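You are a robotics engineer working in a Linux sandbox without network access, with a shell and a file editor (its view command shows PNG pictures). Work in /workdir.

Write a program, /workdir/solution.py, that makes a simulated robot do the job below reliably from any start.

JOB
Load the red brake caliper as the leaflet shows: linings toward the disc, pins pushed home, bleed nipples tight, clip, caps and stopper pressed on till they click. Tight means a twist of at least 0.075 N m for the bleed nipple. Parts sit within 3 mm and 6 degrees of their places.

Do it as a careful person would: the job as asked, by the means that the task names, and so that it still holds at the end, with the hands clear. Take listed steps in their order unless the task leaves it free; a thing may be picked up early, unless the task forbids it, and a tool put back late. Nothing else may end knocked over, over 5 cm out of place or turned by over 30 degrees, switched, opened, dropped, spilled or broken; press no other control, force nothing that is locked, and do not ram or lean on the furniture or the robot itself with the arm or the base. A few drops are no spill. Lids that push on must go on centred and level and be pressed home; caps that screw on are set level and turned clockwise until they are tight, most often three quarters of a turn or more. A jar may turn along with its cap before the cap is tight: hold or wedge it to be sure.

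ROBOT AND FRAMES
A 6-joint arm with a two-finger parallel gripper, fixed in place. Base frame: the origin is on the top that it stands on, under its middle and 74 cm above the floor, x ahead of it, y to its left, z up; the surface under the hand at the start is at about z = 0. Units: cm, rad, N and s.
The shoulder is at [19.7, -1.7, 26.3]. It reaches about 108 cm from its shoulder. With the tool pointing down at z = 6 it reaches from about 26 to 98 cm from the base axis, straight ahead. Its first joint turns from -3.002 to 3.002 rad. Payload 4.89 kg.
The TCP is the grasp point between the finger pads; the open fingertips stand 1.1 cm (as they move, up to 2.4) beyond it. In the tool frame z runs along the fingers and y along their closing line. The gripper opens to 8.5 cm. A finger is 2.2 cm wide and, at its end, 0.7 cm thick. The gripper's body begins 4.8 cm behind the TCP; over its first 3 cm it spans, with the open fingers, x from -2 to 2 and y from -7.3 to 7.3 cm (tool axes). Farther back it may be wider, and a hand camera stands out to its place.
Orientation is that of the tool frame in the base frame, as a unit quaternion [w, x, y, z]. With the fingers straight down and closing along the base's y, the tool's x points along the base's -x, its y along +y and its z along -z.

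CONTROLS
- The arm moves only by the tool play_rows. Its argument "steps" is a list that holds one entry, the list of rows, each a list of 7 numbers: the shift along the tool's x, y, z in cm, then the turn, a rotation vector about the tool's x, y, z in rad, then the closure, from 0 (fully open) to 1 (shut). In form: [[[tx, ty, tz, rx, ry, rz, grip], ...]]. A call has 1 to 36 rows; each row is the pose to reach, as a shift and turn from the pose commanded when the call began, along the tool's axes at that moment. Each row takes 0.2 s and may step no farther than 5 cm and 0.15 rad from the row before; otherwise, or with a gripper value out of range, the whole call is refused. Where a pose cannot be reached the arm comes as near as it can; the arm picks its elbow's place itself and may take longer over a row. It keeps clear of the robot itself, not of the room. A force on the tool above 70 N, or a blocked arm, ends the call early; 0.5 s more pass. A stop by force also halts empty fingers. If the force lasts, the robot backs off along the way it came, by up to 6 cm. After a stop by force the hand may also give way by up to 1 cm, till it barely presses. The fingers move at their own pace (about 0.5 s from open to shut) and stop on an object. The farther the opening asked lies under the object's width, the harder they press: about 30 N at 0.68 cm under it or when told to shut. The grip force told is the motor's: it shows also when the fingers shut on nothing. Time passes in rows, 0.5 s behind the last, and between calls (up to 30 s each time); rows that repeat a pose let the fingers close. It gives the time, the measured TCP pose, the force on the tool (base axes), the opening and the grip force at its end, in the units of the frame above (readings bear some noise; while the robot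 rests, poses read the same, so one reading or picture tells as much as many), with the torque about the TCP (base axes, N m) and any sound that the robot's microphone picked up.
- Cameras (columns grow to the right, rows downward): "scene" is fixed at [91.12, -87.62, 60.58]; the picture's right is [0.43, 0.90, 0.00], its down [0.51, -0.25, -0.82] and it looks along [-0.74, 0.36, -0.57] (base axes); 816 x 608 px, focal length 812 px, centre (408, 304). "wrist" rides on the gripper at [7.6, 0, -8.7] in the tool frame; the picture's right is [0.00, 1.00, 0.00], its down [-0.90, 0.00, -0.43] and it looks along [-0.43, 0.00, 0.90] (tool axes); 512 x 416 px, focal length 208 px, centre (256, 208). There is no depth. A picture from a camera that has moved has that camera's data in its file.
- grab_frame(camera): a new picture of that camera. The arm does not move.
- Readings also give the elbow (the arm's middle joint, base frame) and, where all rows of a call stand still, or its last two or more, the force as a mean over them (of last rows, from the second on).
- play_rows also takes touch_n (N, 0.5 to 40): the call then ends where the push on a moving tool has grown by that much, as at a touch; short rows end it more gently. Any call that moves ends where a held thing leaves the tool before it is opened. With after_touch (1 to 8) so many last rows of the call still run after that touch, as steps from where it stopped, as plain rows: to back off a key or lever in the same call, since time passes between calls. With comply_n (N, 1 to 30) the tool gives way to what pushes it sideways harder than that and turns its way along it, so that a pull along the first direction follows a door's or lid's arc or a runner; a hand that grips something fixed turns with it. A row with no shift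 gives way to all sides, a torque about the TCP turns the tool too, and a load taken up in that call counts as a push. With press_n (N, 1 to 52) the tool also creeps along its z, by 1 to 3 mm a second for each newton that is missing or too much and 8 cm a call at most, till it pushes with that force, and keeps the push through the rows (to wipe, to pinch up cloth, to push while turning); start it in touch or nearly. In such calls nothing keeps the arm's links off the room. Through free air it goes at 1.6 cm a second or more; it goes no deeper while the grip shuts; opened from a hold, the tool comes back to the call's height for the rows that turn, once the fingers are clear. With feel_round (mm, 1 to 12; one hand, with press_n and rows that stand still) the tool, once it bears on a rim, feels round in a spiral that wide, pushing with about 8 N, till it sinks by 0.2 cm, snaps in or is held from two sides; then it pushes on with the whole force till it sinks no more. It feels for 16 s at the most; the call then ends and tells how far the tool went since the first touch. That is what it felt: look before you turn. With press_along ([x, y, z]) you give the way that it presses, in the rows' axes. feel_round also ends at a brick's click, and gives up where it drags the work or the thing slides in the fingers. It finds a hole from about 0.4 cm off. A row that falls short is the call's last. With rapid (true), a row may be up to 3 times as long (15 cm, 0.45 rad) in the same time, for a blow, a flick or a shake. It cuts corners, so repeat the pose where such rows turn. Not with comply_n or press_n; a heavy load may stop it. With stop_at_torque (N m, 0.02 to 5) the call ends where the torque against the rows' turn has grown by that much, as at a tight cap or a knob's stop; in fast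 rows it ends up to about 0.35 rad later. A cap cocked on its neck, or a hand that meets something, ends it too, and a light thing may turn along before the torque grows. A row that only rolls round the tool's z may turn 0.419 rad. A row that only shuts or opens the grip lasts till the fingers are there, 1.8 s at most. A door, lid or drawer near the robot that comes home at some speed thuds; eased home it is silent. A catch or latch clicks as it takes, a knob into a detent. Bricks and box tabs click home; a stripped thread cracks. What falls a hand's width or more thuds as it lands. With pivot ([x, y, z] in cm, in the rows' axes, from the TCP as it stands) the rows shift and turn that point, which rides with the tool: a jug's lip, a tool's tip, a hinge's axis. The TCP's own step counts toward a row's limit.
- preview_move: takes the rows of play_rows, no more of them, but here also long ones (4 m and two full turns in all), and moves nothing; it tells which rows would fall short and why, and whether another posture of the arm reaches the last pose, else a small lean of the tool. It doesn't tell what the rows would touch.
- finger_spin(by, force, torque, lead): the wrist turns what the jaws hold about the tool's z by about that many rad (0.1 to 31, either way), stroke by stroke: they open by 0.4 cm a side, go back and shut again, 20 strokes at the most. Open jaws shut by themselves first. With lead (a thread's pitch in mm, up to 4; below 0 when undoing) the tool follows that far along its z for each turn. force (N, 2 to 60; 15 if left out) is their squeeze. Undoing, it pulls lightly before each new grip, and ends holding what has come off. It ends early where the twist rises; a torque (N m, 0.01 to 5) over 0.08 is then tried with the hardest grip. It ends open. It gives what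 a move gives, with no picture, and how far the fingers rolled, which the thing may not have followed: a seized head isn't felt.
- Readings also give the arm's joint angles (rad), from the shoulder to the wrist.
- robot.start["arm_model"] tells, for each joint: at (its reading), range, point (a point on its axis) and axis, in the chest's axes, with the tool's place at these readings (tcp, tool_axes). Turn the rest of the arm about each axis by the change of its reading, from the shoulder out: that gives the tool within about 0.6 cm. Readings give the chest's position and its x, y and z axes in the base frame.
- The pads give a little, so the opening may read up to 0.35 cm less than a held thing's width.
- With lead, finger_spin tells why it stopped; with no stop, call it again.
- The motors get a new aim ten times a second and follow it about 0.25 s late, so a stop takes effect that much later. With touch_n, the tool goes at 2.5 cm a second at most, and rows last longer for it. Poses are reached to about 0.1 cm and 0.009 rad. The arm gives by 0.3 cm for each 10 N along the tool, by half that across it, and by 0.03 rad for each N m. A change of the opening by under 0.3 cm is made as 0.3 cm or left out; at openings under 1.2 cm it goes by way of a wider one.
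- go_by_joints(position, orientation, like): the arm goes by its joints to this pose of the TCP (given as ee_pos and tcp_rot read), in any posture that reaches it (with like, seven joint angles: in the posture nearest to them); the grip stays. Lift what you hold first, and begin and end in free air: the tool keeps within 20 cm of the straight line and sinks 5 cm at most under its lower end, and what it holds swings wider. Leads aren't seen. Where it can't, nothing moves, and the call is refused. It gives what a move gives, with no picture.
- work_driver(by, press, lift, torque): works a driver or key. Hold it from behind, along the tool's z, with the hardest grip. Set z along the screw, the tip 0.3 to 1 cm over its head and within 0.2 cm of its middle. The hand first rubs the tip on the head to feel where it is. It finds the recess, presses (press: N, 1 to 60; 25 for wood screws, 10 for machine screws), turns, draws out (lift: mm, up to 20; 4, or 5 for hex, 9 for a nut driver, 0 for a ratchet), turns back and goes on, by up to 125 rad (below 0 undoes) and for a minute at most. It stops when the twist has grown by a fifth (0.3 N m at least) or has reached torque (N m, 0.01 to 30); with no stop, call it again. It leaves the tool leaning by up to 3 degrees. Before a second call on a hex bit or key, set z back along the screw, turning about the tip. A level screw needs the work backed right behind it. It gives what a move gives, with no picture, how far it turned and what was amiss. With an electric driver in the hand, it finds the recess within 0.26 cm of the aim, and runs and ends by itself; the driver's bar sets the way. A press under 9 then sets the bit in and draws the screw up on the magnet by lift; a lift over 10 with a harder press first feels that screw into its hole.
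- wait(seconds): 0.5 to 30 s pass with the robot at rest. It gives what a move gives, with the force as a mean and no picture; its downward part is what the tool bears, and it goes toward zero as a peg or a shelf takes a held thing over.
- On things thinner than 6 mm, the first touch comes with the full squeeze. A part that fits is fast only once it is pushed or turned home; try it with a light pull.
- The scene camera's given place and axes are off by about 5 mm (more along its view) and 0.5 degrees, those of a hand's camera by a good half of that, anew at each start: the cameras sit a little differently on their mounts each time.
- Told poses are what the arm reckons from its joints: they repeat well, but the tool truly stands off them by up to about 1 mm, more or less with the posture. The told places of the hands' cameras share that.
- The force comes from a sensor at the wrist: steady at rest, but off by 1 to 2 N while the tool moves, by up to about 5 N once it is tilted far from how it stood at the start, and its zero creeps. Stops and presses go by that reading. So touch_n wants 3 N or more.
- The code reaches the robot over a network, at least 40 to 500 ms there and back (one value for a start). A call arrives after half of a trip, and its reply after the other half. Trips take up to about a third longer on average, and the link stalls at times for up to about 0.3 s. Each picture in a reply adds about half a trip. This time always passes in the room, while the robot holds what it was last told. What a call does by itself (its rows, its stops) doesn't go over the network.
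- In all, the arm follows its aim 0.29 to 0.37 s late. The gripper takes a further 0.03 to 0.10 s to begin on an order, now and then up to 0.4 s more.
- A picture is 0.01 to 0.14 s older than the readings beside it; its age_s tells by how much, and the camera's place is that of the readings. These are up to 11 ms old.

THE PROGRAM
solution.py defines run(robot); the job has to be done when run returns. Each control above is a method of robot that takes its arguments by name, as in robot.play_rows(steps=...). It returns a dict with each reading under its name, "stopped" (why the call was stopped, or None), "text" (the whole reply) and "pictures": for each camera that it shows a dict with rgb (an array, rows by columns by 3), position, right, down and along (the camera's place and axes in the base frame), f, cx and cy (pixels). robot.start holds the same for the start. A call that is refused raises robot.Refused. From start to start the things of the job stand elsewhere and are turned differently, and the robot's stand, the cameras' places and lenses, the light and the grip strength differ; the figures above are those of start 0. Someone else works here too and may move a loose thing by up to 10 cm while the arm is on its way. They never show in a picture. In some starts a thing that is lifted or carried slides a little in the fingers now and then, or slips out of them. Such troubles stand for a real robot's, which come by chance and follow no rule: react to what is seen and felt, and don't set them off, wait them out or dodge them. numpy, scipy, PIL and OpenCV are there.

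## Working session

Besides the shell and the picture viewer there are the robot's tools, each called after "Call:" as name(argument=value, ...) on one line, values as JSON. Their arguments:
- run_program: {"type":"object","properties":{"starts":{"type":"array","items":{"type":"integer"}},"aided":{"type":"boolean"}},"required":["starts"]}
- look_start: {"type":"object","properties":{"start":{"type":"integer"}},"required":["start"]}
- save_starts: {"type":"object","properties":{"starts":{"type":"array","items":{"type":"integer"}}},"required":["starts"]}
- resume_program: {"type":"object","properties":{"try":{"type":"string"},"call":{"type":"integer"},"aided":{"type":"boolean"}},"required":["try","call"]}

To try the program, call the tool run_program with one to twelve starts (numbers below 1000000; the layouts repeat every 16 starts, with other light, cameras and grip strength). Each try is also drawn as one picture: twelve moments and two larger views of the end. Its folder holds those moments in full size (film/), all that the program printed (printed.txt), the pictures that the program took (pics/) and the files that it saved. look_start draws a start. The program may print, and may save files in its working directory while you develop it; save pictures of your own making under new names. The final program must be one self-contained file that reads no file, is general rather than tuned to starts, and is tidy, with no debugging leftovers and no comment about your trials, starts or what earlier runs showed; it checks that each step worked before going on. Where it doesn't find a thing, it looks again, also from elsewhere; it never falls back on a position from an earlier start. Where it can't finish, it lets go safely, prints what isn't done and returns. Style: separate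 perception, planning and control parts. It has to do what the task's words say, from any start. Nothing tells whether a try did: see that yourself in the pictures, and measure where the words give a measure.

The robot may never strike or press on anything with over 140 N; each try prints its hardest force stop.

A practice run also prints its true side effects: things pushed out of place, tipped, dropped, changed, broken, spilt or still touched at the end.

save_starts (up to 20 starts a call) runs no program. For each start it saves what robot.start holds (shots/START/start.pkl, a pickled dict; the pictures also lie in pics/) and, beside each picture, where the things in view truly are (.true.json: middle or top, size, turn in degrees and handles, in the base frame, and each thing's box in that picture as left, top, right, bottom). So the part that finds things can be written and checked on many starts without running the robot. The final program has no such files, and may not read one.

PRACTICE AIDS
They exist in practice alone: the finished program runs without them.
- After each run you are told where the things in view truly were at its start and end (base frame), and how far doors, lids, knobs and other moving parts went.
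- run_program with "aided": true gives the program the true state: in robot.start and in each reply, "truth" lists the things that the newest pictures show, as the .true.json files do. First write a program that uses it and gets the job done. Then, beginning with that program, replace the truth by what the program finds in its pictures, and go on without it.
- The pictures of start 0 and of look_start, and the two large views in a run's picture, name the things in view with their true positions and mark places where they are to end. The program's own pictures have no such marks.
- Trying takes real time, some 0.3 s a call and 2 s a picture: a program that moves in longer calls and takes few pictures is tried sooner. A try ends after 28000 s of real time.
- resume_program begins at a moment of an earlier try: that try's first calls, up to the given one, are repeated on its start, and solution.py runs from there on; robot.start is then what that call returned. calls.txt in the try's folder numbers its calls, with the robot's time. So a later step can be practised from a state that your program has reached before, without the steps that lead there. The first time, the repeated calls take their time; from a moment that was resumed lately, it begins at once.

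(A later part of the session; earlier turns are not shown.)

View /workdir/tmp/leaf.png

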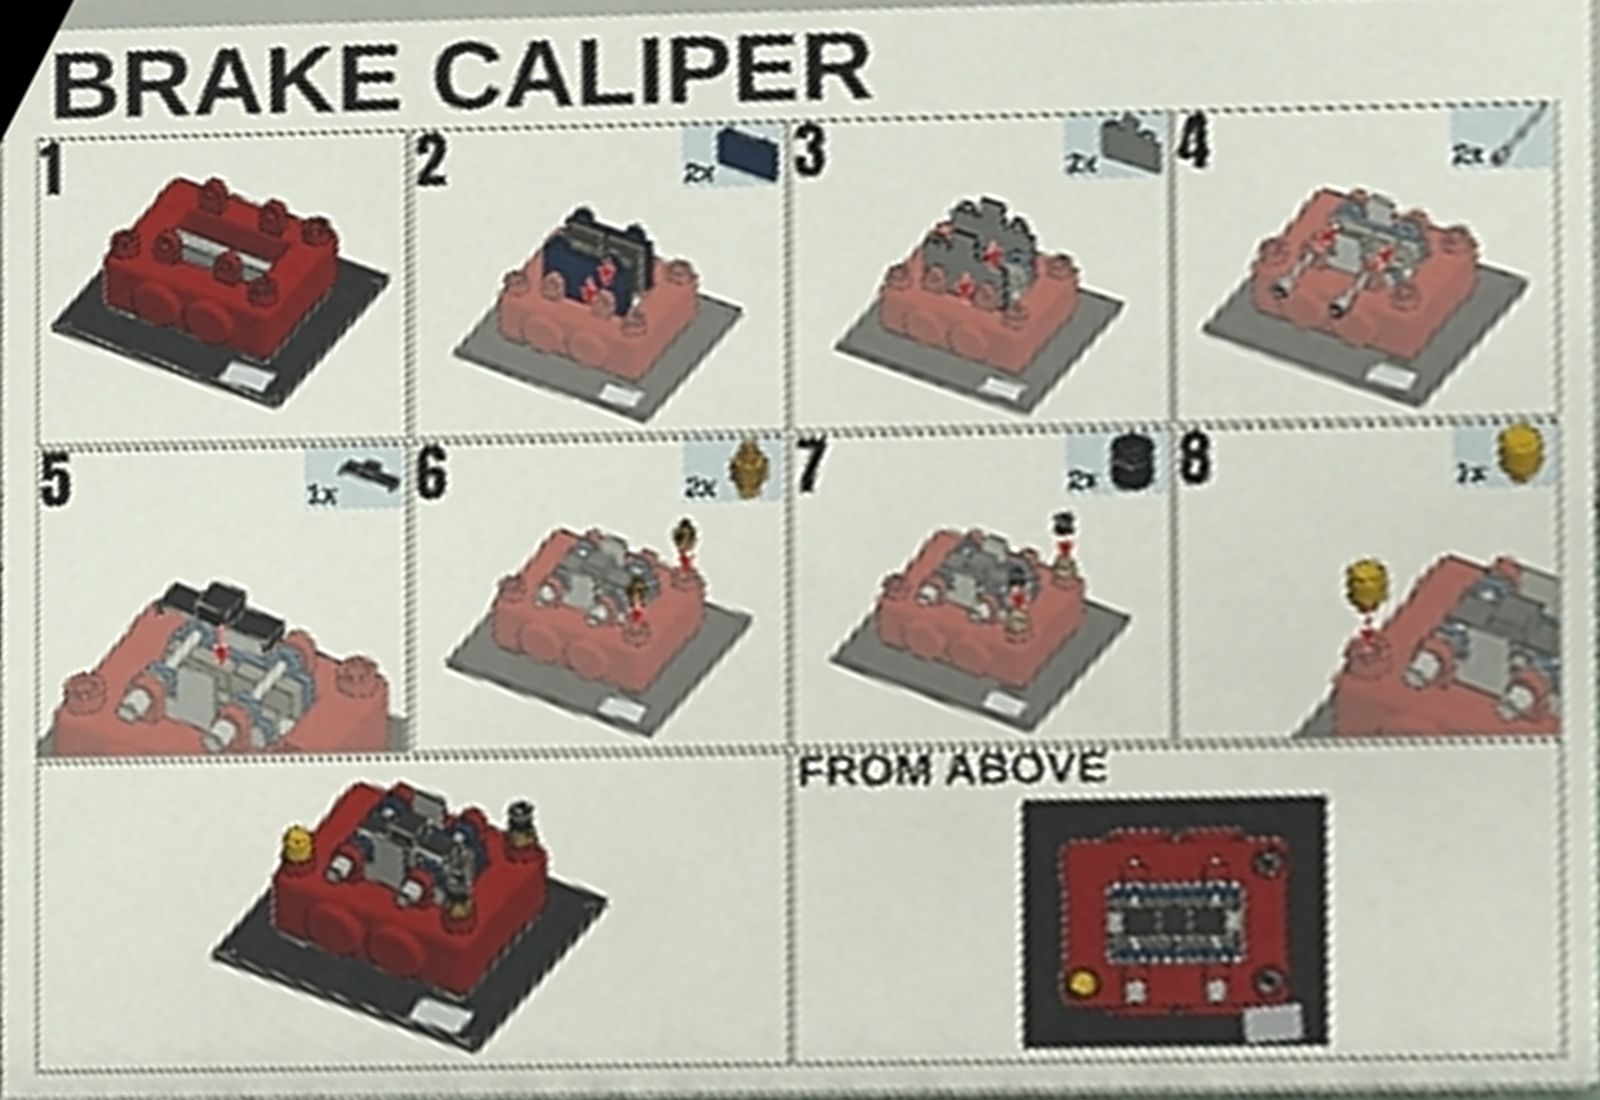

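```bash
cd /workdir; mkdir -p dev; cat > dev/lib0.py <<'E'
import numpy as np, pickle, time
from scipy.spatial.transform import Rotation as Rot
def q2R(q): return Rot.from_quat([q[1],q[2],q[3],q[0]]).as_matrix()
def R2q(R):
    x,y,z,w=Rot.from_matrix(R).as_quat(); return [float(w),float(x),float(y),float(z)]
def Rz(a): return Rot.from_rotvec([0,0,a]).as_matrix()
def Ry(a): return Rot.from_rotvec([0,a,0]).as_matrix()
def Rx(a): return Rot.from_rotvec([a,0,0]).as_matrix()
DOWN=np.diag([-1.,1,-1])
def down(cam_yaw,pitch=0.):
    """tool x (camera side) points along cam_yaw; pitch>0 lifts the camera side"""
    return Rz(cam_yaw+np.pi)@DOWN@Ry(pitch)
CAM=np.array([7.6,0,-8.7]); CAM_ALONG=np.array([-.43,0,.9]); CAM_ALONG/=np.linalg.norm(CAM_ALONG)
class Arm:
    def __init__(s,robot):
        s.r=robot; s.take(robot.start); s.cp=s.p.copy(); s.cR=s.R.copy(); s.g=0.; s.shots=[]
    def take(s,o):
        s.o=o; s.p=np.array(o['ee_pos'],float); s.R=q2R(o['tcp_rot']); return o
    def rows(s,poses,**kw):
        rows=[]
        for p,R,g in poses:
            rows.append([float(x) for x in (*(s.cR.T@(p-s.cp)),*Rot.from_matrix(s.cR.T@R).as_rotvec(),g)])
        o=s.take(s.r.play_rows(steps=[rows],**kw))
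        s.g=poses[-1][2]
        if o['stopped'] or kw: s.cp,s.cR=s.p.copy(),s.R.copy()
        else: s.cp,s.cR=poses[-1][0].copy(),poses[-1][1].copy()
        return o
    def move(s,p=None,R=None,g=None,step=4.,turn=.14,hold=0,**kw):
        p=s.cp if p is None else np.array(p,float); R=s.cR if R is None else R; g=s.g if g is None else g
        rv=Rot.from_matrix(s.cR.T@R).as_rotvec(); p0,R0=s.cp.copy(),s.cR.copy()
        n=max(1,int(np.ceil(max(np.linalg.norm(p-p0)/step,np.linalg.norm(rv)/turn))))
        P=[(p0+(p-p0)*k/n,R0@Rot.from_rotvec(rv*k/n).as_matrix(),g) for k in range(1,n+1)]+[(p,R,g)]*hold
        for i in range(0,len(P),20 if len(P)>36 else 36):
            o=s.rows(P[i:i+(20 if len(P)>36 else 36)],**kw)
            if o['stopped']: print('STOP',o['stopped']); break
        return o
    def shot(s,tag='',cam='wrist'):
        o=s.r.grab_frame(camera=cam); d=dict(o['pictures'][cam]); d.update(tag=tag,cam=cam,p=s.p.copy(),R=s.R.copy(),cp=s.cp.copy(),cR=s.cR.copy(),q=s.o['joint angles'],opening=s.o['opening'],truth=o.get('truth'))
        s.shots.append(d); return d
    def view(s,target,dist,cam_yaw,pitch,tag=''):
        R=down(cam_yaw,pitch); p=np.array(target)-R@(CAM+CAM_ALONG*dist)
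        s.move(p,R); print(tag,'err',np.round(s.p-p,3),np.round(Rot.from_matrix(R.T@s.R).as_rotvec(),4),s.o['joint angles']); return s.shot(tag)
    def save(s,name='shots.pkl'): pickle.dump(s.shots,open(name,'wb'))
E
cat > dev/e1.py <<'E'
def run(robot):
    import os; print(os.getcwd(), os.path.exists('/workdir/dev'))
    a=Arm(robot); print(robot.start['truth'])
    C=np.array([28.0,66.0,0]); yaw=-np.pi/2
    o=a.move([20,62,32]); print(o['text'],o.keys(),o['pictures'].keys())
    print(robot.preview_move(steps=[[[0,0,5,0,0,0,0]]]))
    a.view(C+[0,0,4],32,np.pi,-0.3,'over'); a.shot('s','scene')
    for k,yy in enumerate([180,135,90,45,0]):
        a.view(C+[0,0,5],19,np.radians(yy),0,'cal%d'%yy)
    a.move(a.cp+[0,0,5],down(np.radians(90)));a.move(None,down(np.radians(170)))
    for k,yy in enumerate([225,270]):
        a.view(C+[0,0,5],19,np.radians(yy),0,'cal%d'%yy)
    a.move(a.cp+[0,0,5])
    a.view(C+[0,0,5],15,np.pi,-0.44,'top')
    a.move(a.cp+[0,0,8])
    a.view([28.7,85.5,4],22,np.pi,0,'rack')
    a.view([28.7,85.5,4],22,np.pi*1.5,0,'rack2')
    a.move(a.cp+[0,0,5])
    a.view([28.7,50,2],19,np.pi,0,'board')
    a.view([28.7,50,2],19,np.pi/2,0,'board2')
    print(o['text'])
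    a.save()
E
cat dev/lib0.py dev/e1.py > solution.py
```

```text
(no output)
```

Call:
run_program(starts=[2], aided=true)

```text
start 2: the program ran to its end; ended at 49 s after 34 calls; force stops 0; side effects: none; picture: runs/003_start2/film.png
truly, at the start (base frame, cm): caliper pad middle [21.7, 85.5, 4.0], turned -90.0 degrees; pad shim middle [31.5, 85.5, 4.6], turned -90.0 degrees; pad pin middle [32.2, 48.4, 2.3], turned -90.0 degrees; caliper pad middle [26.5, 85.5, 4.0], turned -90.0 degrees; pad shim middle [35.7, 85.5, 4.6], turned -90.0 degrees; pad pin middle [32.2, 52.0, 2.3], turned -90.0 degrees; spring clip middle [36.7, 70.0, 0.9], turned 106.0 degrees; bleed nipple middle [39.1, 42.7, 0.7], turned -144.0 degrees; bleed nipple middle [40.0, 61.5, 0.7], turned 144.0 degrees; dust cap middle [34.1, 37.5, 0.8], turned 52.0 degrees; dust cap middle [11.7, 42.8, 0.8], turned -33.0 degrees; port stopper middle [17.2, 51.4, 0.9], turned 65.0 degrees
truly, at the end (base frame, cm): caliper pad middle [21.7, 85.5, 4.0], turned -90.0 degrees; pad shim middle [31.5, 85.5, 4.6], turned -90.0 degrees; pad pin middle [32.2, 48.4, 2.3], turned -90.0 degrees; caliper pad middle [26.5, 85.5, 4.0], turned -90.0 degrees; pad shim middle [35.7, 85.5, 4.6], turned -90.0 degrees; pad pin middle [32.2, 52.0, 2.3], turned -90.0 degrees; spring clip middle [36.7, 70.0, 0.9], turned 106.0 degrees; bleed nipple middle [39.1, 42.7, 0.7], turned -144.0 degrees; bleed nipple middle [40.0, 61.5, 0.7], turned 144.0 degrees; dust cap middle [34.1, 37.5, 0.8], turned 52.0 degrees; dust cap middle [11.7, 42.8, 0.8], turned -33.0 degrees; port stopper middle [17.2, 51.4, 0.9], turned 65.0 degrees; caliper leaflet middle [54.9, 70.1, 13.3], turned -94.0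 degrees; base gasket middle [35.4, 25.9, 1.9], turned -90.0 degrees; thick washer middle [27.6, 26.9, 2.0], turned -90.0 degrees; thick washer middle [27.6, 23.3, 2.0], turned -90.0 degrees
t_top_z': [0.0, 1.4]}, {'name': 'bleed nipple', 'centre': [40.0, 61.5, 0.7], 'size': [1.6, 1.4, 3.0], 'yaw': 144.0, 'tilt': 90, 'foot_top_z': [0.0, 1.4]}, {'name': 'dust cap', 'centre': [34.1, 37.5, 0.8], 'size': [1.4, 1.4, 1.6], 'yaw': 52.0, 'tilt': 0, 'foot_top_z': [0.0, 1.6]}, {'name': 'dust cap', 'centre': [11.7, 42.8, 0.8], 'size': [1.4, 1.4, 1.6], 'yaw': -33.0, 'tilt': 0, 'foot_top_z': [0.0, 1.6]}, {'name': 'port stopper', 'centre': [17.2, 51.4, 0.9], 'size': [1.7, 1.7, 2.4], 'yaw': 65.0, 'tilt': 90, 'foot_top_z': [0.0, 1.7]}, {'name': 'caliper leaflet', 'centre': [54.9, 70.1, 13.3], 'size': [42.0, 19.3, 26.5], 'yaw': -94.0, 'tilt': 0, 'foot_top_z': [0.0, 26.5]}], 'pictures': {}}
over err [ 0.    -0.03   0.048] [ 0.002   0.0009 -0.0003] [1.321, 0.51, 0.0, 1.581, 2.164, 1.861, 1.312]
cal180 err [ 0.021 -0.01  -0.034] [ 0.002  0.004 -0.   ] [1.063, 0.656, 0.0, 1.52, 2.173, 1.569, 1.063]
cal135 err [ 0.028 -0.018 -0.044] [0.0045 0.0003 0.005 ] [1.063, 0.665, 0.0, 1.504, 2.166, 1.571, 1.854]
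cal90 err [ 0.02  -0.061 -0.014] [ 0.0042 -0.0014  0.0028] [1.058, 0.67, 0.0, 1.496, 2.162, 1.567, 2.63]
cal45 err [ 0.042 -0.028 -0.044] [ 0.0034 -0.0029 -0.3462] [1.051, 0.668, 0.0, 1.497, 2.166, 1.567, 3.061]
cal0 err [-0.031  0.3   -0.054] [ 0.0021 -0.0042 -1.1333] [1.049, 0.668, 0.0, 1.499, 2.166, 1.567, 3.06]
cal225 err [ 0.898 -0.322  0.016] [-0.005  -0.0044 -1.1308] [1.042, 0.646, 0.0, 1.539, 2.187, 1.566, -0.874]
cal270 err [ 0.83   0.131 -0.054] [-0.006  -0.003  -1.1313] [1.04, 0.656, 0.0, 1.522, 2.175, 1.566, -1.663]
top err [ 0.794 -1.13   0.033] [-0.487   0.0031 -1.0177] [1.031, 0.651, 0.0, 1.902, 2.991, 1.522, -0.084]
rack err [-16.736 -12.49    0.119] [-0.0021  0.0021 -1.1289] [1.33, 0.707, 0.0, 1.374, 2.082, 1.567, 0.199]
rack2 err [-16.07   -9.636   0.159] [-0.006  -0.003  -1.1313] [1.297, 0.733, 0.0, 1.323, 2.054, 1.564, -1.405]
board err [14.721  9.03  -0.114] [-0.0127  0.0063 -1.1288] [0.815, 0.702, 0.0, 1.534, 2.234, 1.56, -0.314]
board2 err [13.79   9.219 -0.124] [ 0.003   0.0119 -1.1269] [0.827, 0.71, 0.0, 1.518, 2.229, 1.56, 1.271]
clock: 1.8
ee_pos: [20.02, 61.99, 31.93]
tcp_rot: [-0.001, 0.0, 1.0, -0.001]
ft_force: [-0.2, 0.7, 0.6]
ft_torque: [-0.1, -0.03, 0.0]
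opening: 8.52
gripper_force: 0.1
joint angles: [1.136, 0.344, 0.0, 1.489, 1.831, 1.569, 1.136]
elbow: [11.39, 13.3, 66.3]
joints allow a turn about the tool's z of: [1.92, -4.189]
chest position: [0.0, 0.0, 26.31]
chest axes: [[1.0, -0.0001, 0.0], [0.0001, 1.0, 0.0], [0.0, 0.0, 1.0]]
```

```bash
cd /workdir; ls runs/003_start2 runs/003_start2/pics; cut -c1-400 runs/003_start2/printed.txt | head -40; head -20 runs/003_start2/calls.txt | cut -c1-200
cat > dev/mont.py <<'E'
import pickle,sys,numpy as np,cv2
f=sys.argv[1]; S=pickle.load(open(f,'rb')); sc=float(sys.argv[2]); cols=int(sys.argv[3]); sel=sys.argv[4:]
ims=[]
for i,s in enumerate(S):
    if sel and str(i) not in sel and s['tag'] not in sel: continue
    im=cv2.resize(s['rgb'][...,::-1],(int(512*sc),int(416*sc)),interpolation=cv2.INTER_CUBIC)
    cv2.putText(im,f"{i} {s['tag']}",(5,18),0,.6,(0,255,255),2); ims.append(im)
while len(ims)%cols: ims.append(ims[0]*0)
cv2.imwrite('/workdir/tmp/v.png',np.vstack([np.hstack(ims[i:i+cols]) for i in range(0,len(ims),cols)]))
E
python3 dev/mont.py runs/003_start2/shots.pkl 1.5 2 0 2 3 4
```

```text
runs/003_start2:
calls.txt
film
film.png
pics
printed.txt
shots.pkl
solution.py

runs/003_start2/pics:
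000_scene.json
000_scene.png
000_wrist.json
000_wrist.png
004_wrist.json
004_wrist.png
005_scene.json
005_scene.png
007_wrist.json
007_wrist.png
009_wrist.json
009_wrist.png
012_wrist.json
012_wrist.png
014_wrist.json
014_wrist.png
016_wrist.json
016_wrist.png
022_wrist.json
022_wrist.png
024_wrist.json
024_wrist.png
028_wrist.json
028_wrist.png
031_wrist.json
031_wrist.png
034_wrist.json
034_wrist.png
038_wrist.json
038_wrist.png
040_wrist.json
040_wrist.png
/workdir/runs/003_start2 True
[{'name': 'caliper pad', 'centre': [21.7, 85.5, 4.0], 'size': [7.8, 1.5, 6.5], 'yaw': -90.0, 'tilt': 2, 'foot_top_z': [0.8, 7.3]}, {'name': 'pad shim', 'centre': [31.5, 85.5, 4.6], 'size': [7.8, 0.2, 7.6], 'yaw': -90.0, 'tilt': 0, 'foot_top_z': [0.8, 8.4]}, {'name': 'pad pin', 'centre': [32.2, 48.4, 2.3], 'size': [1.2, 1.2, 9.2], 'yaw': -90.0, 'tilt': 90, 'foot_top_z': [1.6, 3.0]}, {'name': 'calip
clock: 1.8
ee_pos: [20.02, 61.99, 31.93]
tcp_rot: [-0.001, 0.0, 1.0, -0.001]
ft_force: [-0.2, 0.7, 0.6]
ft_torque: [-0.1, -0.03, 0.0]
opening: 8.52
gripper_force: 0.1
joint angles: [1.136, 0.344, 0.0, 1.489, 1.831, 1.569, 1.136]
elbow: [11.39, 13.3, 66.3]
joints allow a turn about the tool's z of: [1.92, -4.189]
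chest position: [0.0, 0.0, 26.31]
chest axes: [[1.0, -0.0001, 0.0], [0.0001, 1.0, 0.0], [0.0, 0.0, 1.0]] dict_keys(['stopped', 'text', 'clock', 'ee_pos', 'tcp_rot', 'ft_force', 'ft_torque', 'opening', 'gripper_force', 'joint angles', 'elbow', "joints allow a turn about the tool's z of", 'chest position', 'chest axes', 'truth', 'pictures']) dict_keys([])
{'stopped': None, 'text': 'every row is in reach', 'every row is in reach': '', 'truth': [{'name': 'caliper pad', 'centre': [21.7, 85.5, 4.0], 'size': [7.8, 1.5, 6.5], 'yaw': -90.0, 'tilt': 2, 'foot_top_z': [0.8, 7.3]}, {'name': 'pad shim', 'centre': [31.5, 85.5, 4.6], 'size': [7.8, 0.2, 7.6], 'yaw': -90.0, 'tilt': 0, 'foot_top_z': [0.8, 8.4]}, {'name': 'pad pin', 'centre': [32.2, 48.4, 2.3], 'siz
over err [ 0.    -0.03   0.048] [ 0.002   0.0009 -0.0003] [1.321, 0.51, 0.0, 1.581, 2.164, 1.861, 1.312]
cal180 err [ 0.021 -0.01  -0.034] [ 0.002  0.004 -0.   ] [1.063, 0.656, 0.0, 1.52, 2.173, 1.569, 1.063]
cal135 err [ 0.028 -0.018 -0.044] [0.0045 0.0003 0.005 ] [1.063, 0.665, 0.0, 1.504, 2.166, 1.571, 1.854]
cal90 err [ 0.02  -0.061 -0.014] [ 0.0042 -0.0014  0.0028] [1.058, 0.67, 0.0, 1.496, 2.162, 1.567, 2.63]
cal45 err [ 0.042 -0.028 -0.044] [ 0.0034 -0.0029 -0.3462] [1.051, 0.668, 0.0, 1.497, 2.166, 1.567, 3.061]
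cal0 err [-0.031  0.3   -0.054] [ 0.0021 -0.0042 -1.1333] [1.049, 0.668, 0.0, 1.499, 2.166, 1.567, 3.06]
cal225 err [ 0.898 -0.322  0.016] [-0.005  -0.0044 -1.1308] [1.042, 0.646, 0.0, 1.539, 2.187, 1.566, -0.874]
cal270 err [ 0.83   0.131 -0.054] [-0.006  -0.003  -1.1313] [1.04, 0.656, 0.0, 1.522, 2.175, 1.566, -1.663]
top err [ 0.794 -1.13   0.033] [-0.487   0.0031 -1.0177] [1.031, 0.651, 0.0, 1.902, 2.991, 1.522, -0.084]
rack err [-16.736 -12.49    0.119] [-0.0021  0.0021 -1.1289] [1.33, 0.707, 0.0, 1.374, 2.082, 1.567, 0.199]
rack2 err [-16.07   -9.636   0.159] [-0.006  -0.003  -1.1313] [1.297, 0.733, 0.0, 1.323, 2.054, 1.564, -1.405]
board err [14.721  9.03  -0.114] [-0.0127  0.0063 -1.1288] [0.815, 0.702, 0.0, 1.534, 2.234, 1.56, -0.314]
board2 err [13.79   9.219 -0.124] [ 0.003   0.0119 -1.1269] [0.827, 0.71, 0.0, 1.518, 2.229, 1.56, 1.271]
clock: 1.8
ee_pos: [20.02, 61.99, 31.93]
tcp_rot: [-0.001, 0.0, 1.0, -0.001]
ft_force: [-0.2, 0.7, 0.6]
ft_torque: [-0.1, -0.03, 0.0]
opening: 8.52
gripper_force: 0.1
joint angles: [1.136, 0.344, 0.0, 1.489, 1.831, 1.569, 1.136]
elbow: [11.39, 13.3, 66.3]
joints allow a turn about the tool's z of: [1.92, -4.189]
chest position: [0.0, 0.0, 26.31]
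chest axes: [[1.0, -0.0001, 0.0], [0.0001, 1.0, 0.0], [0.0, 0.0, 1.0]]
1 1.8 s play_rows
2 2.1 s preview_move
3 3.6 s play_rows
4 3.9 s grab_frame
5 4.3 s grab_frame
6 6.2 s play_rows
7 6.4 s grab_frame
8 8.7 s play_rows
9 8.9 s grab_frame
10 11.2 s play_rows
11 11.4 s grab_frame
12 13.3 s play_rows
13 13.6 s grab_frame
14 14.8 s play_rows
15 15.1 s grab_frame
16 18.6 s play_rows
17 21.5 s play_rows
18 23.8 s play_rows
19 24.1 s grab_frame
20 26.3 s play_rows
```

View /workdir/tmp/v.png

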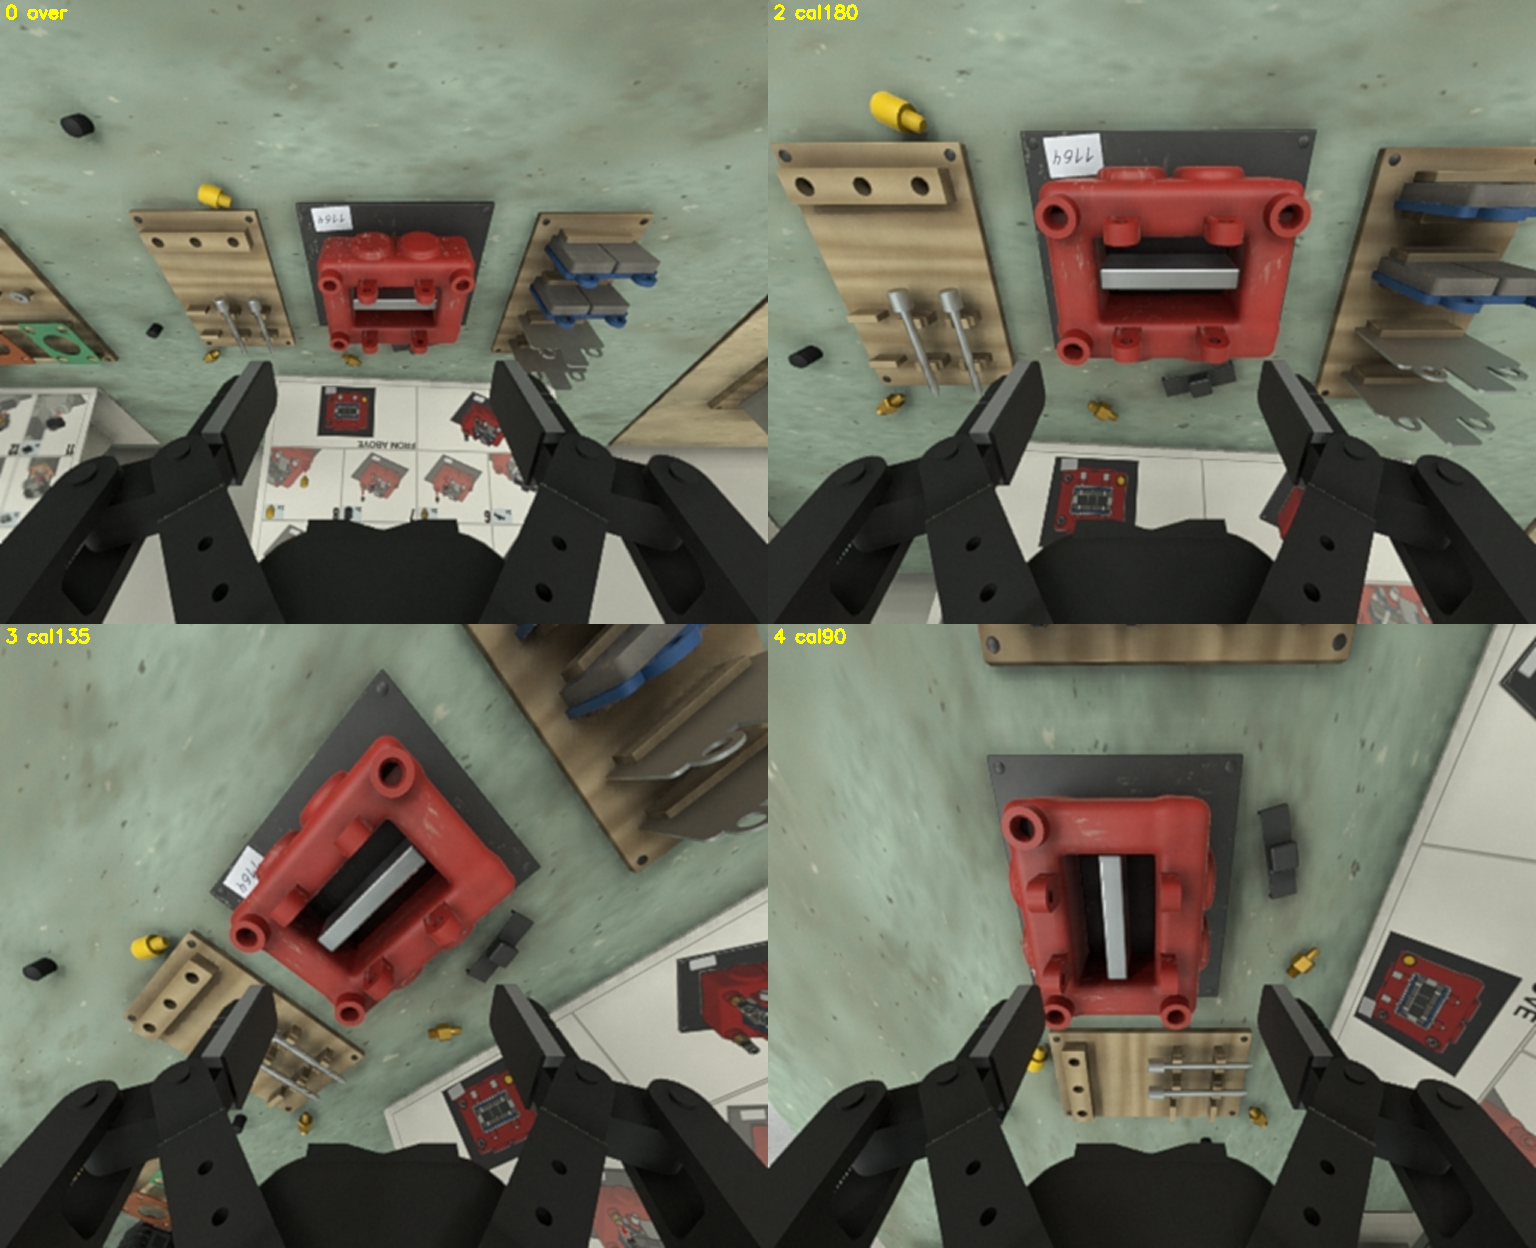

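```bash
cd /workdir; cat > tmp/k.py <<'E'
import pickle,numpy as np
from scipy.spatial.transform import Rotation as Rot
np.set_printoptions(precision=3,suppress=True,linewidth=150)
for k in (0,2,3,7,14):
    s=pickle.load(open(f'shots/{k}/start.pkl','rb')); m=s['arm_model']; print(m['point'],m['range'], s['chest position'])
s=pickle.load(open(f'shots/2/start.pkl','rb')); m=s['arm_model']
def fk(q):
    R=np.eye(3);t=np.zeros(3)
    for i in range(7):
        ax=np.array(m['axis'][i])
        if not ax.any(): continue
        Ri=Rot.from_rotvec(ax/np.linalg.norm(ax)*(q[i]-m['at'][i])).as_matrix(); p=np.array(m['point'][i])
        t=t+R@(p-Ri@p); R=R@Ri
    return R@m['tcp']+t+s['chest position'],R@np.array(m['tool_axes']).T
for d in pickle.load(open('runs/003_start2/shots.pkl','rb')):
    p,R=fk(d['q']); 
    if d['cam']!='wrist': continue
    Rc=np.array([d['right'],d['down'],d['along']]).T
    print(d['tag'],p-d['p'],Rot.from_matrix(R.T@d['R']).as_rotvec(), d['R'].T@(d['position']-d['p']), (d['R'].T@Rc).T.ravel())
for k in range(16):
    s=pickle.load(open(f'shots/{k}/start.pkl','rb')); d=s['pictures']['wrist']; q=s['tcp_rot'];R=Rot.from_quat([*q[1:],q[0]]).as_matrix();Rc=np.array([d['right'],d['down'],d['along']]).T
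    print(k,R.T@(d['position']-s['ee_pos']),(R.T@Rc).T.ravel(),s['opening'])
E
python3 tmp/k.py
python3 - <<'E'
import pickle,numpy as np,cv2
ims=[pickle.load(open(f'/workdir/shots/{k}/start.pkl','rb'))['pictures']['wrist']['rgb'][...,::-1] for k in (1,3,4,5,6,7,8,9,10,11,12,13)]
cv2.imwrite('/workdir/tmp/v.png',np.vstack([np.hstack(ims[i:i+4]) for i in (0,4,8)]))
E
```

```text
[[6.0, 0.0, 0.0], [19.69, -1.7, 0.0], [19.69, -1.7, 0.0], [5.88, -6.64, 41.99], [1.3, -43.41, 29.19], [13.91, -44.98, 29.19], [12.65, -54.91, 19.2]] [[-2.96706, 2.96706], [-1.65806, 1.95477], [0.0, 0.0], [0.03491, 2.86234], [-1.15192, 4.76475], [-2.96706, 2.96706], [-3.05433, 3.05433]] [-0.0, 0.01, 26.29]
[[6.0, 0.0, 0.0], [-7.49, 2.91, 0.0], [-7.49, 2.91, 0.0], [7.14, 8.57, 41.62], [15.27, 46.2, 34.23], [2.85, 48.88, 34.23], [4.96, 58.65, 24.23]] [[-2.96706, 2.96706], [-1.65806, 1.95477], [0.0, 0.0], [0.03491, 2.86234], [-1.15192, 4.76475], [-2.96706, 2.96706], [-3.05433, 3.05433]] [0.0, 0.0, 26.31]
[[6.0, 0.0, 0.0], [-5.36, 7.84, 0.0], [-5.36, 7.84, 0.0], [2.29, -4.14, 42.14], [24.01, 27.32, 33.47], [13.56, 34.54, 33.47], [19.24, 42.76, 23.47]] [[-2.96706, 2.96706], [-1.65806, 1.95477], [0.0, 0.0], [0.03491, 2.86234], [-1.15192, 4.76475], [-2.96706, 2.96706], [-3.05433, 3.05433]] [-0.0, -0.01, 26.29]
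[[6.0, 0.0, 0.0], [19.78, 0.78, 0.0], [19.78, 0.78, 0.0], [7.19, -8.55, 41.62], [9.22, -44.28, 25.62], [21.9, -43.56, 25.62], [22.47, -53.55, 15.63]] [[-2.96706, 2.96706], [-1.65806, 1.95477], [0.0, 0.0], [0.03491, 2.86234], [-1.15192, 4.76475], [-2.96706, 2.96706], [-3.05433, 3.05433]] [-0.01, 0.01, 26.3]
[[6.0, 0.0, 0.0], [19.41, -3.26, 0.0], [19.41, -3.26, 0.0], [4.5, -9.13, 41.49], [-4.6, -46.54, 34.15], [7.74, -49.55, 34.15], [5.38, -59.26, 24.14]] [[-2.96706, 2.96706], [-1.65806, 1.95477], [0.0, 0.0], [0.03491, 2.86234], [-1.15192, 4.76475], [-2.96706, 2.96706], [-3.05433, 3.05433]] [0.02, 0.01, 26.3]
over [ 0.028 -0.011  0.023] [-0.001 -0.    -0.001] [ 7.599  0.055 -8.716] [-0.     1.    -0.001 -0.904 -0.001 -0.428 -0.428  0.001  0.904]
cal180 [-0.07   0.037  0.039] [ 0.     0.001 -0.   ] [ 7.595  0.022 -8.75 ] [-0.001  1.    -0.    -0.902 -0.001 -0.431 -0.431  0.     0.902]
cal135 [0.013 0.003 0.04 ] [ 0.002  0.001 -0.001] [ 7.654  0.022 -8.748] [ 0.001  1.    -0.    -0.903  0.001 -0.43  -0.43   0.001  0.903]
cal90 [-0.049 -0.006 -0.034] [-0.001  0.     0.002] [ 7.688  0.021 -8.731] [ 0.002  1.     0.001 -0.903  0.002 -0.43  -0.43   0.     0.903]
cal45 [0.014 0.046 0.131] [ 0.    -0.004 -0.   ] [ 7.66   0.016 -8.788] [ 0.001  1.     0.001 -0.903  0.001 -0.43  -0.429 -0.001  0.903]
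cal0 [0.001 0.01  0.056] [-0.    -0.002 -0.003] [ 7.675 -0.034 -8.778] [-0.001  1.     0.001 -0.903 -0.    -0.43  -0.43  -0.002  0.903]
cal225 [-0.013 -0.018  0.007] [-0.    -0.001 -0.   ] [ 7.602  0.007 -8.756] [-0.001  1.    -0.    -0.903 -0.001 -0.43  -0.43  -0.     0.903]
cal270 [-0.045 -0.02  -0.005] [-0.001 -0.     0.001] [ 7.648 -0.009 -8.742] [ 0.     1.     0.    -0.902  0.    -0.432 -0.432 -0.     0.902]
top [ 0.078 -0.055 -0.032] [ 0.001 -0.001 -0.001] [ 7.593 -0.003 -8.706] [-0.     1.    -0.002 -0.902 -0.001 -0.431 -0.431  0.002  0.902]
rack [-0.05  -0.031  0.012] [0.001 0.001 0.002] [ 7.554 -0.085 -8.786] [ 0.002  1.    -0.006 -0.903 -0.001 -0.43  -0.43   0.006  0.903]
rack2 [0.065 0.028 0.075] [-0.     0.001 -0.   ] [ 7.657 -0.014 -8.742] [ 0.002  1.    -0.001 -0.902  0.001 -0.432 -0.432  0.002  0.902]
board [ 0.029 -0.005  0.009] [-0.002 -0.     0.   ] [ 7.573 -0.009 -8.741] [ 0.     1.     0.001 -0.903  0.001 -0.43  -0.43  -0.     0.903]
board2 [0.012 0.036 0.076] [ 0.     0.001 -0.   ] [ 7.63   0.038 -8.766] [ 0.002  1.     0.001 -0.903  0.002 -0.43  -0.43   0.     0.903]
0 [ 7.588 -0.017 -8.745] [ 0.     1.    -0.002 -0.903 -0.    -0.43  -0.43   0.002  0.903] 8.51
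1 [ 7.68 -0.05 -8.76] [-0.002  1.     0.001 -0.902 -0.002 -0.431 -0.431 -0.001  0.902] 8.53
2 [ 7.59  0.06 -8.76] [ 0.001  1.     0.    -0.903  0.001 -0.429 -0.429  0.     0.903] 8.52
3 [ 7.69  0.   -8.78] [ 0.001  1.     0.    -0.903  0.001 -0.43  -0.43   0.     0.903] 8.52
4 [ 7.65  0.   -8.77] [-0.001  1.     0.001 -0.902 -0.001 -0.432 -0.432 -0.001  0.902] 8.51
5 [ 7.66  -0.038 -8.77 ] [-0.001  1.    -0.001 -0.902 -0.001 -0.431 -0.431  0.001  0.902] 8.53
6 [ 7.58 -0.03 -8.75] [ 0.001  1.     0.    -0.903  0.001 -0.429 -0.429  0.     0.903] 8.5
7 [ 7.66  0.05 -8.75] [-0.001  1.    -0.001 -0.903 -0.002 -0.43  -0.43   0.     0.903] 8.53
8 [ 7.658 -0.058 -8.775] [-0.     1.    -0.001 -0.903 -0.    -0.43  -0.43   0.001  0.903] 8.51
9 [ 7.68 -0.03 -8.75] [-0.001  1.     0.001 -0.903 -0.001 -0.43  -0.43  -0.001  0.903] 8.52
10 [ 7.7    0.015 -8.79 ] [-0.     1.    -0.001 -0.903 -0.    -0.43  -0.43   0.     0.903] 8.53
11 [ 7.67 -0.03 -8.73] [ 0.     1.    -0.001 -0.902 -0.001 -0.431 -0.431  0.001  0.902] 8.53
12 [ 7.61 -0.07 -8.77] [-0.     1.     0.001 -0.902  0.    -0.431 -0.431 -0.001  0.902] 8.52
13 [ 7.59   0.007 -8.73 ] [ 0.001  1.     0.002 -0.903  0.002 -0.431 -0.431 -0.002  0.903] 8.51
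14 [ 7.68  0.04 -8.75] [-0.001  1.    -0.    -0.902 -0.001 -0.431 -0.431 -0.     0.902] 8.52
15 [ 7.63   0.055 -8.78 ] [ 0.001  1.    -0.    -0.902  0.001 -0.432 -0.432  0.001  0.902] 8.51
```

View /workdir/tmp/v.png

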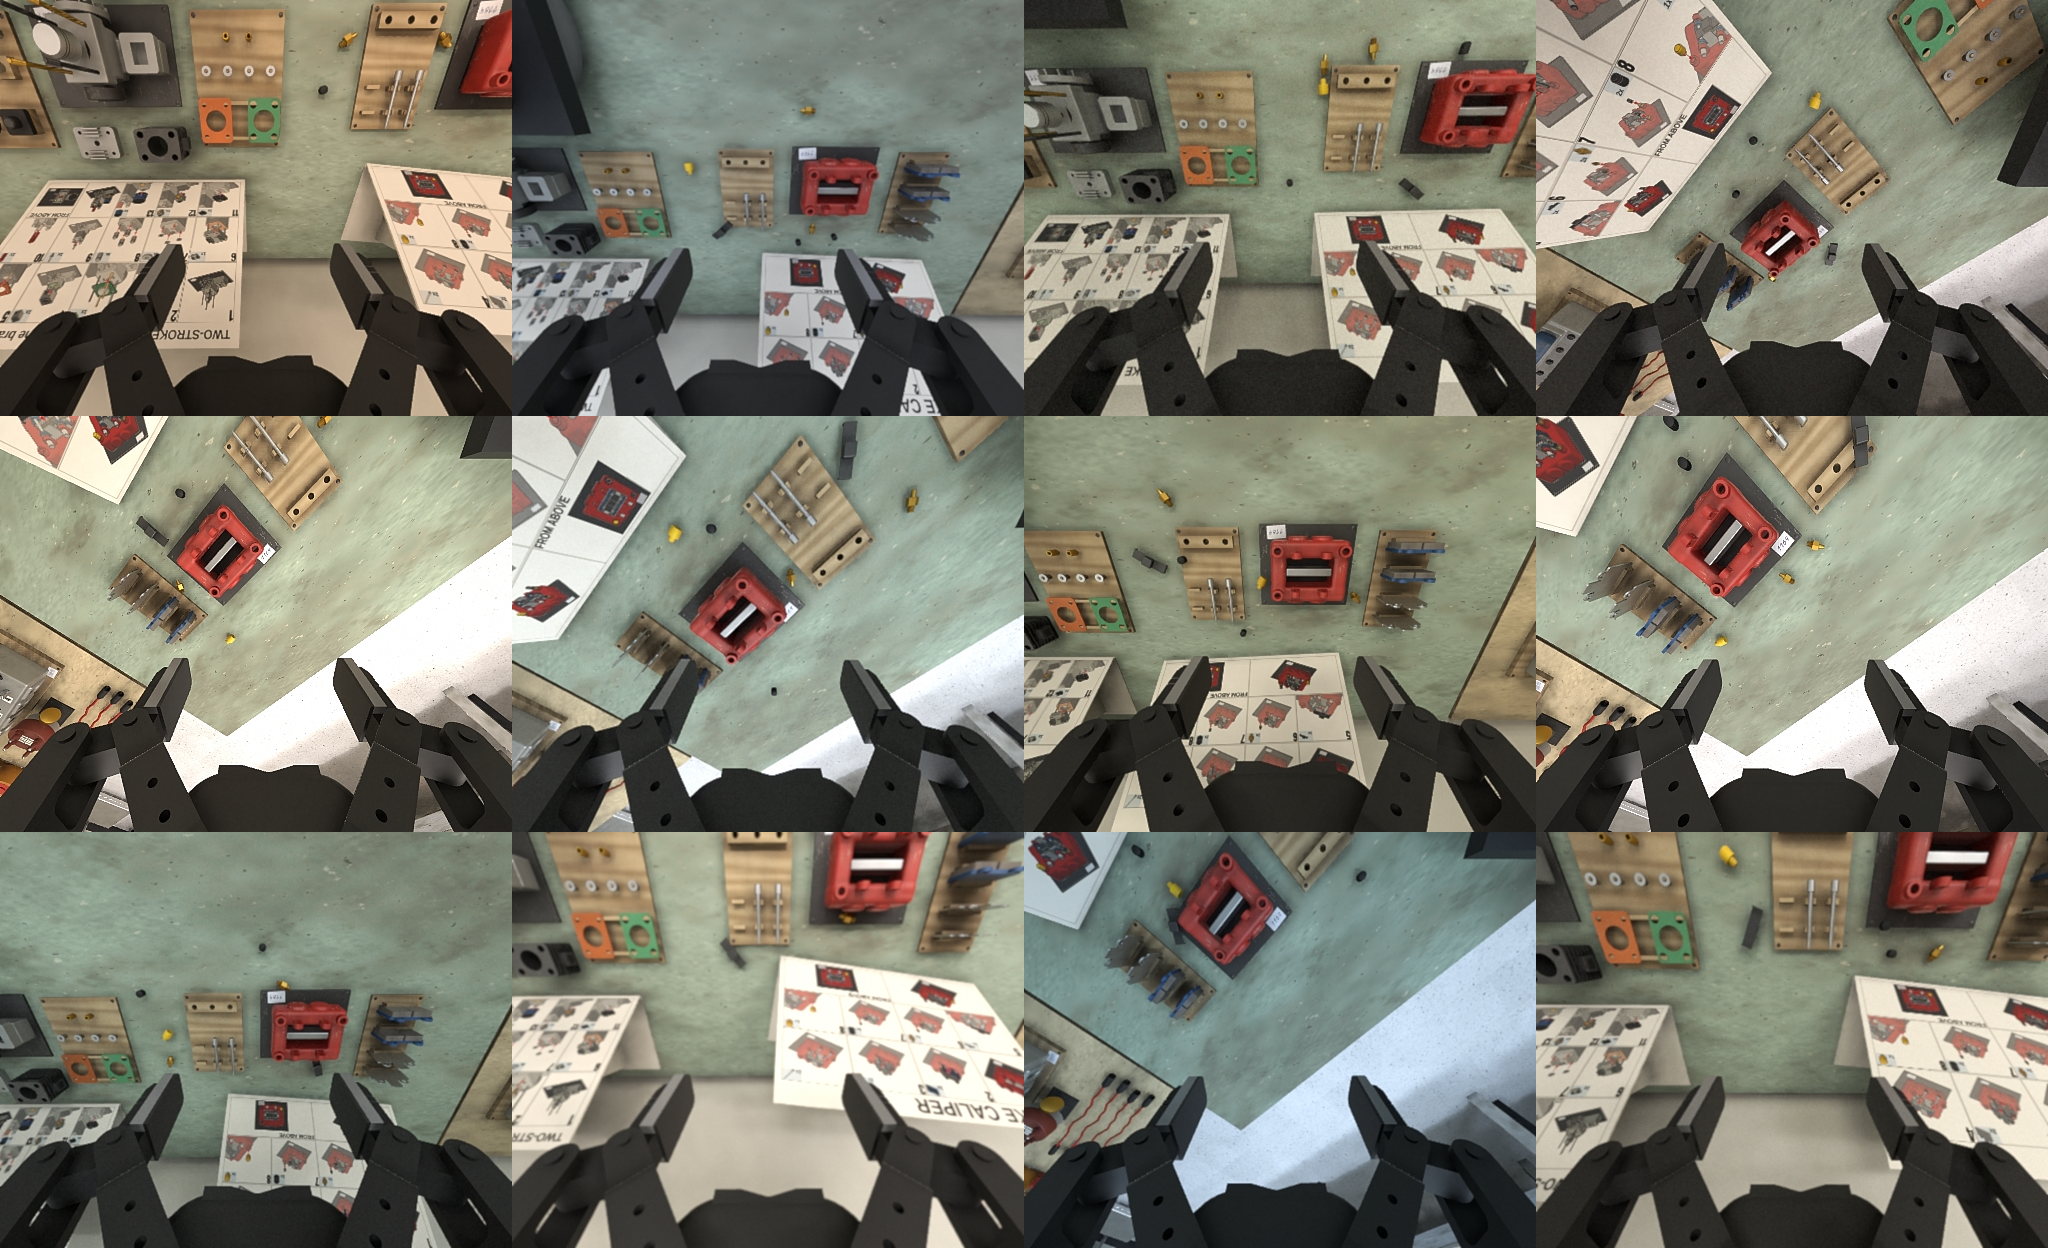

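```bash
cd /workdir; cat > dev/lib0.py <<'E'
import numpy as np, pickle, time
from scipy.spatial.transform import Rotation as Rot
np.set_printoptions(precision=3,suppress=True,linewidth=170)
def q2R(q): return Rot.from_quat([q[1],q[2],q[3],q[0]]).as_matrix()
def R2q(R):
    x,y,z,w=Rot.from_matrix(R).as_quat(); return [float(w),float(x),float(y),float(z)]
def rv2R(v): return Rot.from_rotvec(v).as_matrix()
def R2rv(R): return Rot.from_matrix(R).as_rotvec()
def Rz(a): return rv2R([0,0,a])
def Ry(a): return rv2R([0,a,0])
def Rx(a): return rv2R([a,0,0])
rad=np.radians
DOWN=np.diag([-1.,1,-1])
def down(cam_yaw,pitch=0.):
    """tool x (camera side) points along cam_yaw; pitch>0 leans the hand away from the camera side"""
    return Rz(cam_yaw+np.pi)@DOWN@Ry(pitch)
CAM=np.array([7.64,0,-8.76]); CAM_ALONG=np.array([-.43,0,.903]); CAM_ALONG/=np.linalg.norm(CAM_ALONG)
def grip_for(w): return float(np.clip(1-w/8.5,0,1))
class Kin:
    def __init__(s,start):
        m=start['arm_model']; s.ix=[i for i,a in enumerate(m['axis']) if np.any(a)]
        s.ax=np.array([m['axis'][i] for i in s.ix],float); s.ax/=np.linalg.norm(s.ax,axis=1)[:,None]
        c=np.array(start['chest position']); s.pt=np.array([m['point'][i] for i in s.ix])+c
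        s.at=np.array([m['at'][i] for i in s.ix]); s.lim=np.array([m['range'][i] for i in s.ix])
        s.tcp=np.array(m['tcp'])+c; s.tR=Rot.from_matrix(np.array(m['tool_axes']).T).as_matrix()
    def fk(s,q,full=False):
        R=np.eye(3);t=np.zeros(3);A=[];P=[]; Rs=Rot.from_rotvec(s.ax*(q-s.at)[:,None]).as_matrix()
        for Ri,a,p in zip(Rs,s.ax,s.pt):
            A.append(R@a);P.append(R@p+t); t=t+R@(p-Ri@p); R=R@Ri
        return (R@s.tcp+t,R@s.tR,np.array(A),np.array(P)) if full else (R@s.tcp+t,R@s.tR)
    def ik(s,p,R,q):
        q=np.array(q,float)
        for it in range(60):
            pp,RR,A,P=s.fk(q,True); e=np.r_[(p-pp)/30,R2rv(R@RR.T)]
            if np.abs(e).max()<1e-5: break
            J=np.vstack([np.cross(A,pp-P).T/30,A.T]); d=np.linalg.solve(J.T@J+1e-4*np.eye(6),J.T@e); q+=d*min(1,.4/np.abs(d).max())
        else: return None
        q[5]=(q[5]+np.pi)%(2*np.pi)-np.pi
        return q
    def solve(s,p,R):
        base=np.arctan2(p[1],p[0]-6)-.1; R0=down(base+np.pi)
        q=s.ik(p,R0,[base,.4,1.6,2.,1.57,0])
        if q is None: q=np.array([base,.4,1.6,2.,1.57,0])
        z=R[:,2]; ax=np.cross([0,0,-1],z); an=np.arctan2(np.linalg.norm(ax),-z[2]); ax=ax/max(np.linalg.norm(ax),1e-9)
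        for f in(.5,1):
            q2=s.ik(p,rv2R(ax*an*f)@R0,q)
            if q2 is not None:q=q2
        RR=s.fk(q)[1]; q[5]+=np.arctan2((RR.T@R)[1,0],(RR.T@R)[0,0])
        q=s.ik(p,R,q)
        return q if q is not None and np.all(q>s.lim[:,0]+.02) and np.all(q<s.lim[:,1]-.02) else None
class Arm:
    def __init__(s,robot):
        s.r=robot; s.take(robot.start); s.cp=s.p.copy(); s.cR=s.R.copy(); s.g=0. if robot.start['opening']>8.4 else 1.; s.shots=[]
        s.k=Kin(robot.start if 'arm_model' in robot.start else pickle.load(open('/workdir/shots/2/start.pkl','rb')))
    def take(s,o):
        s.o=o; s.p=np.array(o['ee_pos'],float); s.R=q2R(o['tcp_rot']); s.q=np.array(o['joint angles'])[[0,1,3,4,5,6]]; s.F=np.array(o['ft_force']); return o
    def rows(s,poses,**kw):
        rows=[]
        for p,R,g in poses:
            rows.append([float(x) for x in (*(s.cR.T@(p-s.cp)),*R2rv(s.cR.T@R),g)])
        o=s.take(s.r.play_rows(steps=[rows],**kw))
        s.g=poses[-1][2]
        if o['stopped'] or 'press_n' in kw or 'comply_n' in kw: s.cp,s.cR=s.p.copy(),s.R.copy()
        else: s.cp,s.cR=poses[-1][0].copy(),poses[-1][1].copy()
        return o
    def play(s,P,**kw):
        for i in range(0,len(P),36):
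            o=s.rows(P[i:i+36],**kw)
            if o['stopped']: print('STOP',o['stopped']); break
        return o
    def move(s,p=None,R=None,g=None,step=4.,turn=.14,hold=0,**kw):
        p=s.cp if p is None else np.array(p,float); R=s.cR if R is None else R; g=s.g if g is None else g
        rv=R2rv(s.cR.T@R); p0,R0=s.cp.copy(),s.cR.copy()
        n=max(1,int(np.ceil(max(np.linalg.norm(p-p0)/step,np.linalg.norm(rv)/turn))))
        return s.play([(p0+(p-p0)*k/n,R0@rv2R(rv*k/n),g) for k in range(1,n+1)]+[(p,R,g)]*hold,**kw)
    def go(s,p,R,g=None):
        """straight line for the TCP, orientation by the joints"""
        p=np.array(p,float); g=s.g if g is None else g; q1=s.k.solve(p,R)
        if q1 is None: print('UNREACHABLE',p,R[:,0],R[:,2]); return None
        q0=s.k.ik(s.cp,s.cR,s.q); n=max(1,int(np.ceil(np.linalg.norm(p-s.cp)/4)))
        while True:
            P=[(s.cp+(p-s.cp)*k/n,s.k.fk(q0+(q1-q0)*k/n)[1],g) for k in range(1,n)]+[(p,R,g)]
            RR=[s.cR]+[x[1] for x in P]
            if max(np.linalg.norm(R2rv(a.T@b)) for a,b in zip(RR,RR[1:]))<.145: break
            n+=1
        return s.play(P)
    def grip(s,w): return s.move(g=grip_for(w))
    def shot(s,tag='',cam='wrist'):
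        o=s.r.grab_frame(camera=cam); d=dict(o['pictures'][cam]); d.update(tag=tag,cam=cam,p=s.p.copy(),R=s.R.copy(),cp=s.cp.copy(),cR=s.cR.copy(),q=s.q,opening=s.o['opening'],truth=o.get('truth'))
        s.shots.append(d); return d
    def view(s,target,dist,cam_yaw,pitch,tag='',via=None):
        R=down(cam_yaw,pitch); p=np.array(target)-R@(CAM+CAM_ALONG*dist)
        if s.k.solve(p,R) is None: print('skip',tag); return
        if via:
            s.move([*s.cp[:2],max(via,s.cp[2])]); s.go([*p[:2],max(via,p[2])],R)
        s.go(p,R); print(tag,'err',np.round(s.p-p,3),np.round(R2rv(s.R@R.T),4),s.q,p); return s.shot(tag)
    def save(s,name='shots.pkl'): pickle.dump(s.shots,open(name,'wb'))
E
cat > dev/e1.py <<'E'
def run(robot):
    a=Arm(robot)
    C=np.array([28.0,67.0,0])
    a.go([26,65,28],down(np.pi))
    for k in range(4):
        a.move([26,65,27.+k%2]); a.move([26,65,28]); d=a.shot('n'); print(a.p,R2rv(a.R@a.cR.T),d['position'],d['along'],d['right'],a.q)
    for k in range(3):
        a.take(robot.wait(seconds=1)); d=a.shot('n'); print(a.p,R2rv(a.R@a.cR.T),d['position'],d['along'],d['right'],a.q)
    a.shots=[]
    for yy in [90,135,180,225,270,315,360,400]:
        a.view(C+[0,0,5],19,rad(yy),0,'cal%d'%yy)
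    for yy in [270,180,90]:
        a.view(C+[0,0,5],16.5,rad(yy),.44,'top%d'%yy,via=14)
    a.view(C+[0,0,6],16.5,rad(180),-.5,'front',via=14)
    a.view(C+[0,0,6],16.5,rad(270),-.5,'right',via=14)
    a.view([28.7,85.5,5],19,rad(180),0,'rack',via=16)
    a.view([28.7,85.5,5],19,rad(180),-.6,'rackf',via=16)
    a.view([28.7,85.5,5],19,rad(270),0,'rack2',via=16)
    a.view([28.7,85.5,5],19,rad(270),.44,'rack3',via=16)
    a.view([28.7,85.5,5],19,rad(270),-.5,'rack4',via=16)
    a.view([28.7,85.5,5],19,rad(340),-.2,'rack5',via=16)
    a.view([28.7,50,2],15,rad(360),0,'board0',via=16)
    a.view([28.7,50,2],15,rad(270),0,'board2',via=12)
    a.view([28.7,50,2],15,rad(270),0.44,'board3',via=12)
    a.view([28.7,50,2],15,rad(180),0,'board',via=12)
    a.view([28.7,50,2],15,rad(180),-.5,'boardf',via=12)
    a.move([28,55,20]); a.shot('s','scene')
    for w in [8.5,7,6,5,4,3,2,1,0]:
        o=a.grip(w); print(w,a.g,o['opening'],o['gripper_force']); a.shot('g%d'%w)
    a.save()
E
cat dev/lib0.py dev/e1.py > solution.py
```

```text
(no output)
```

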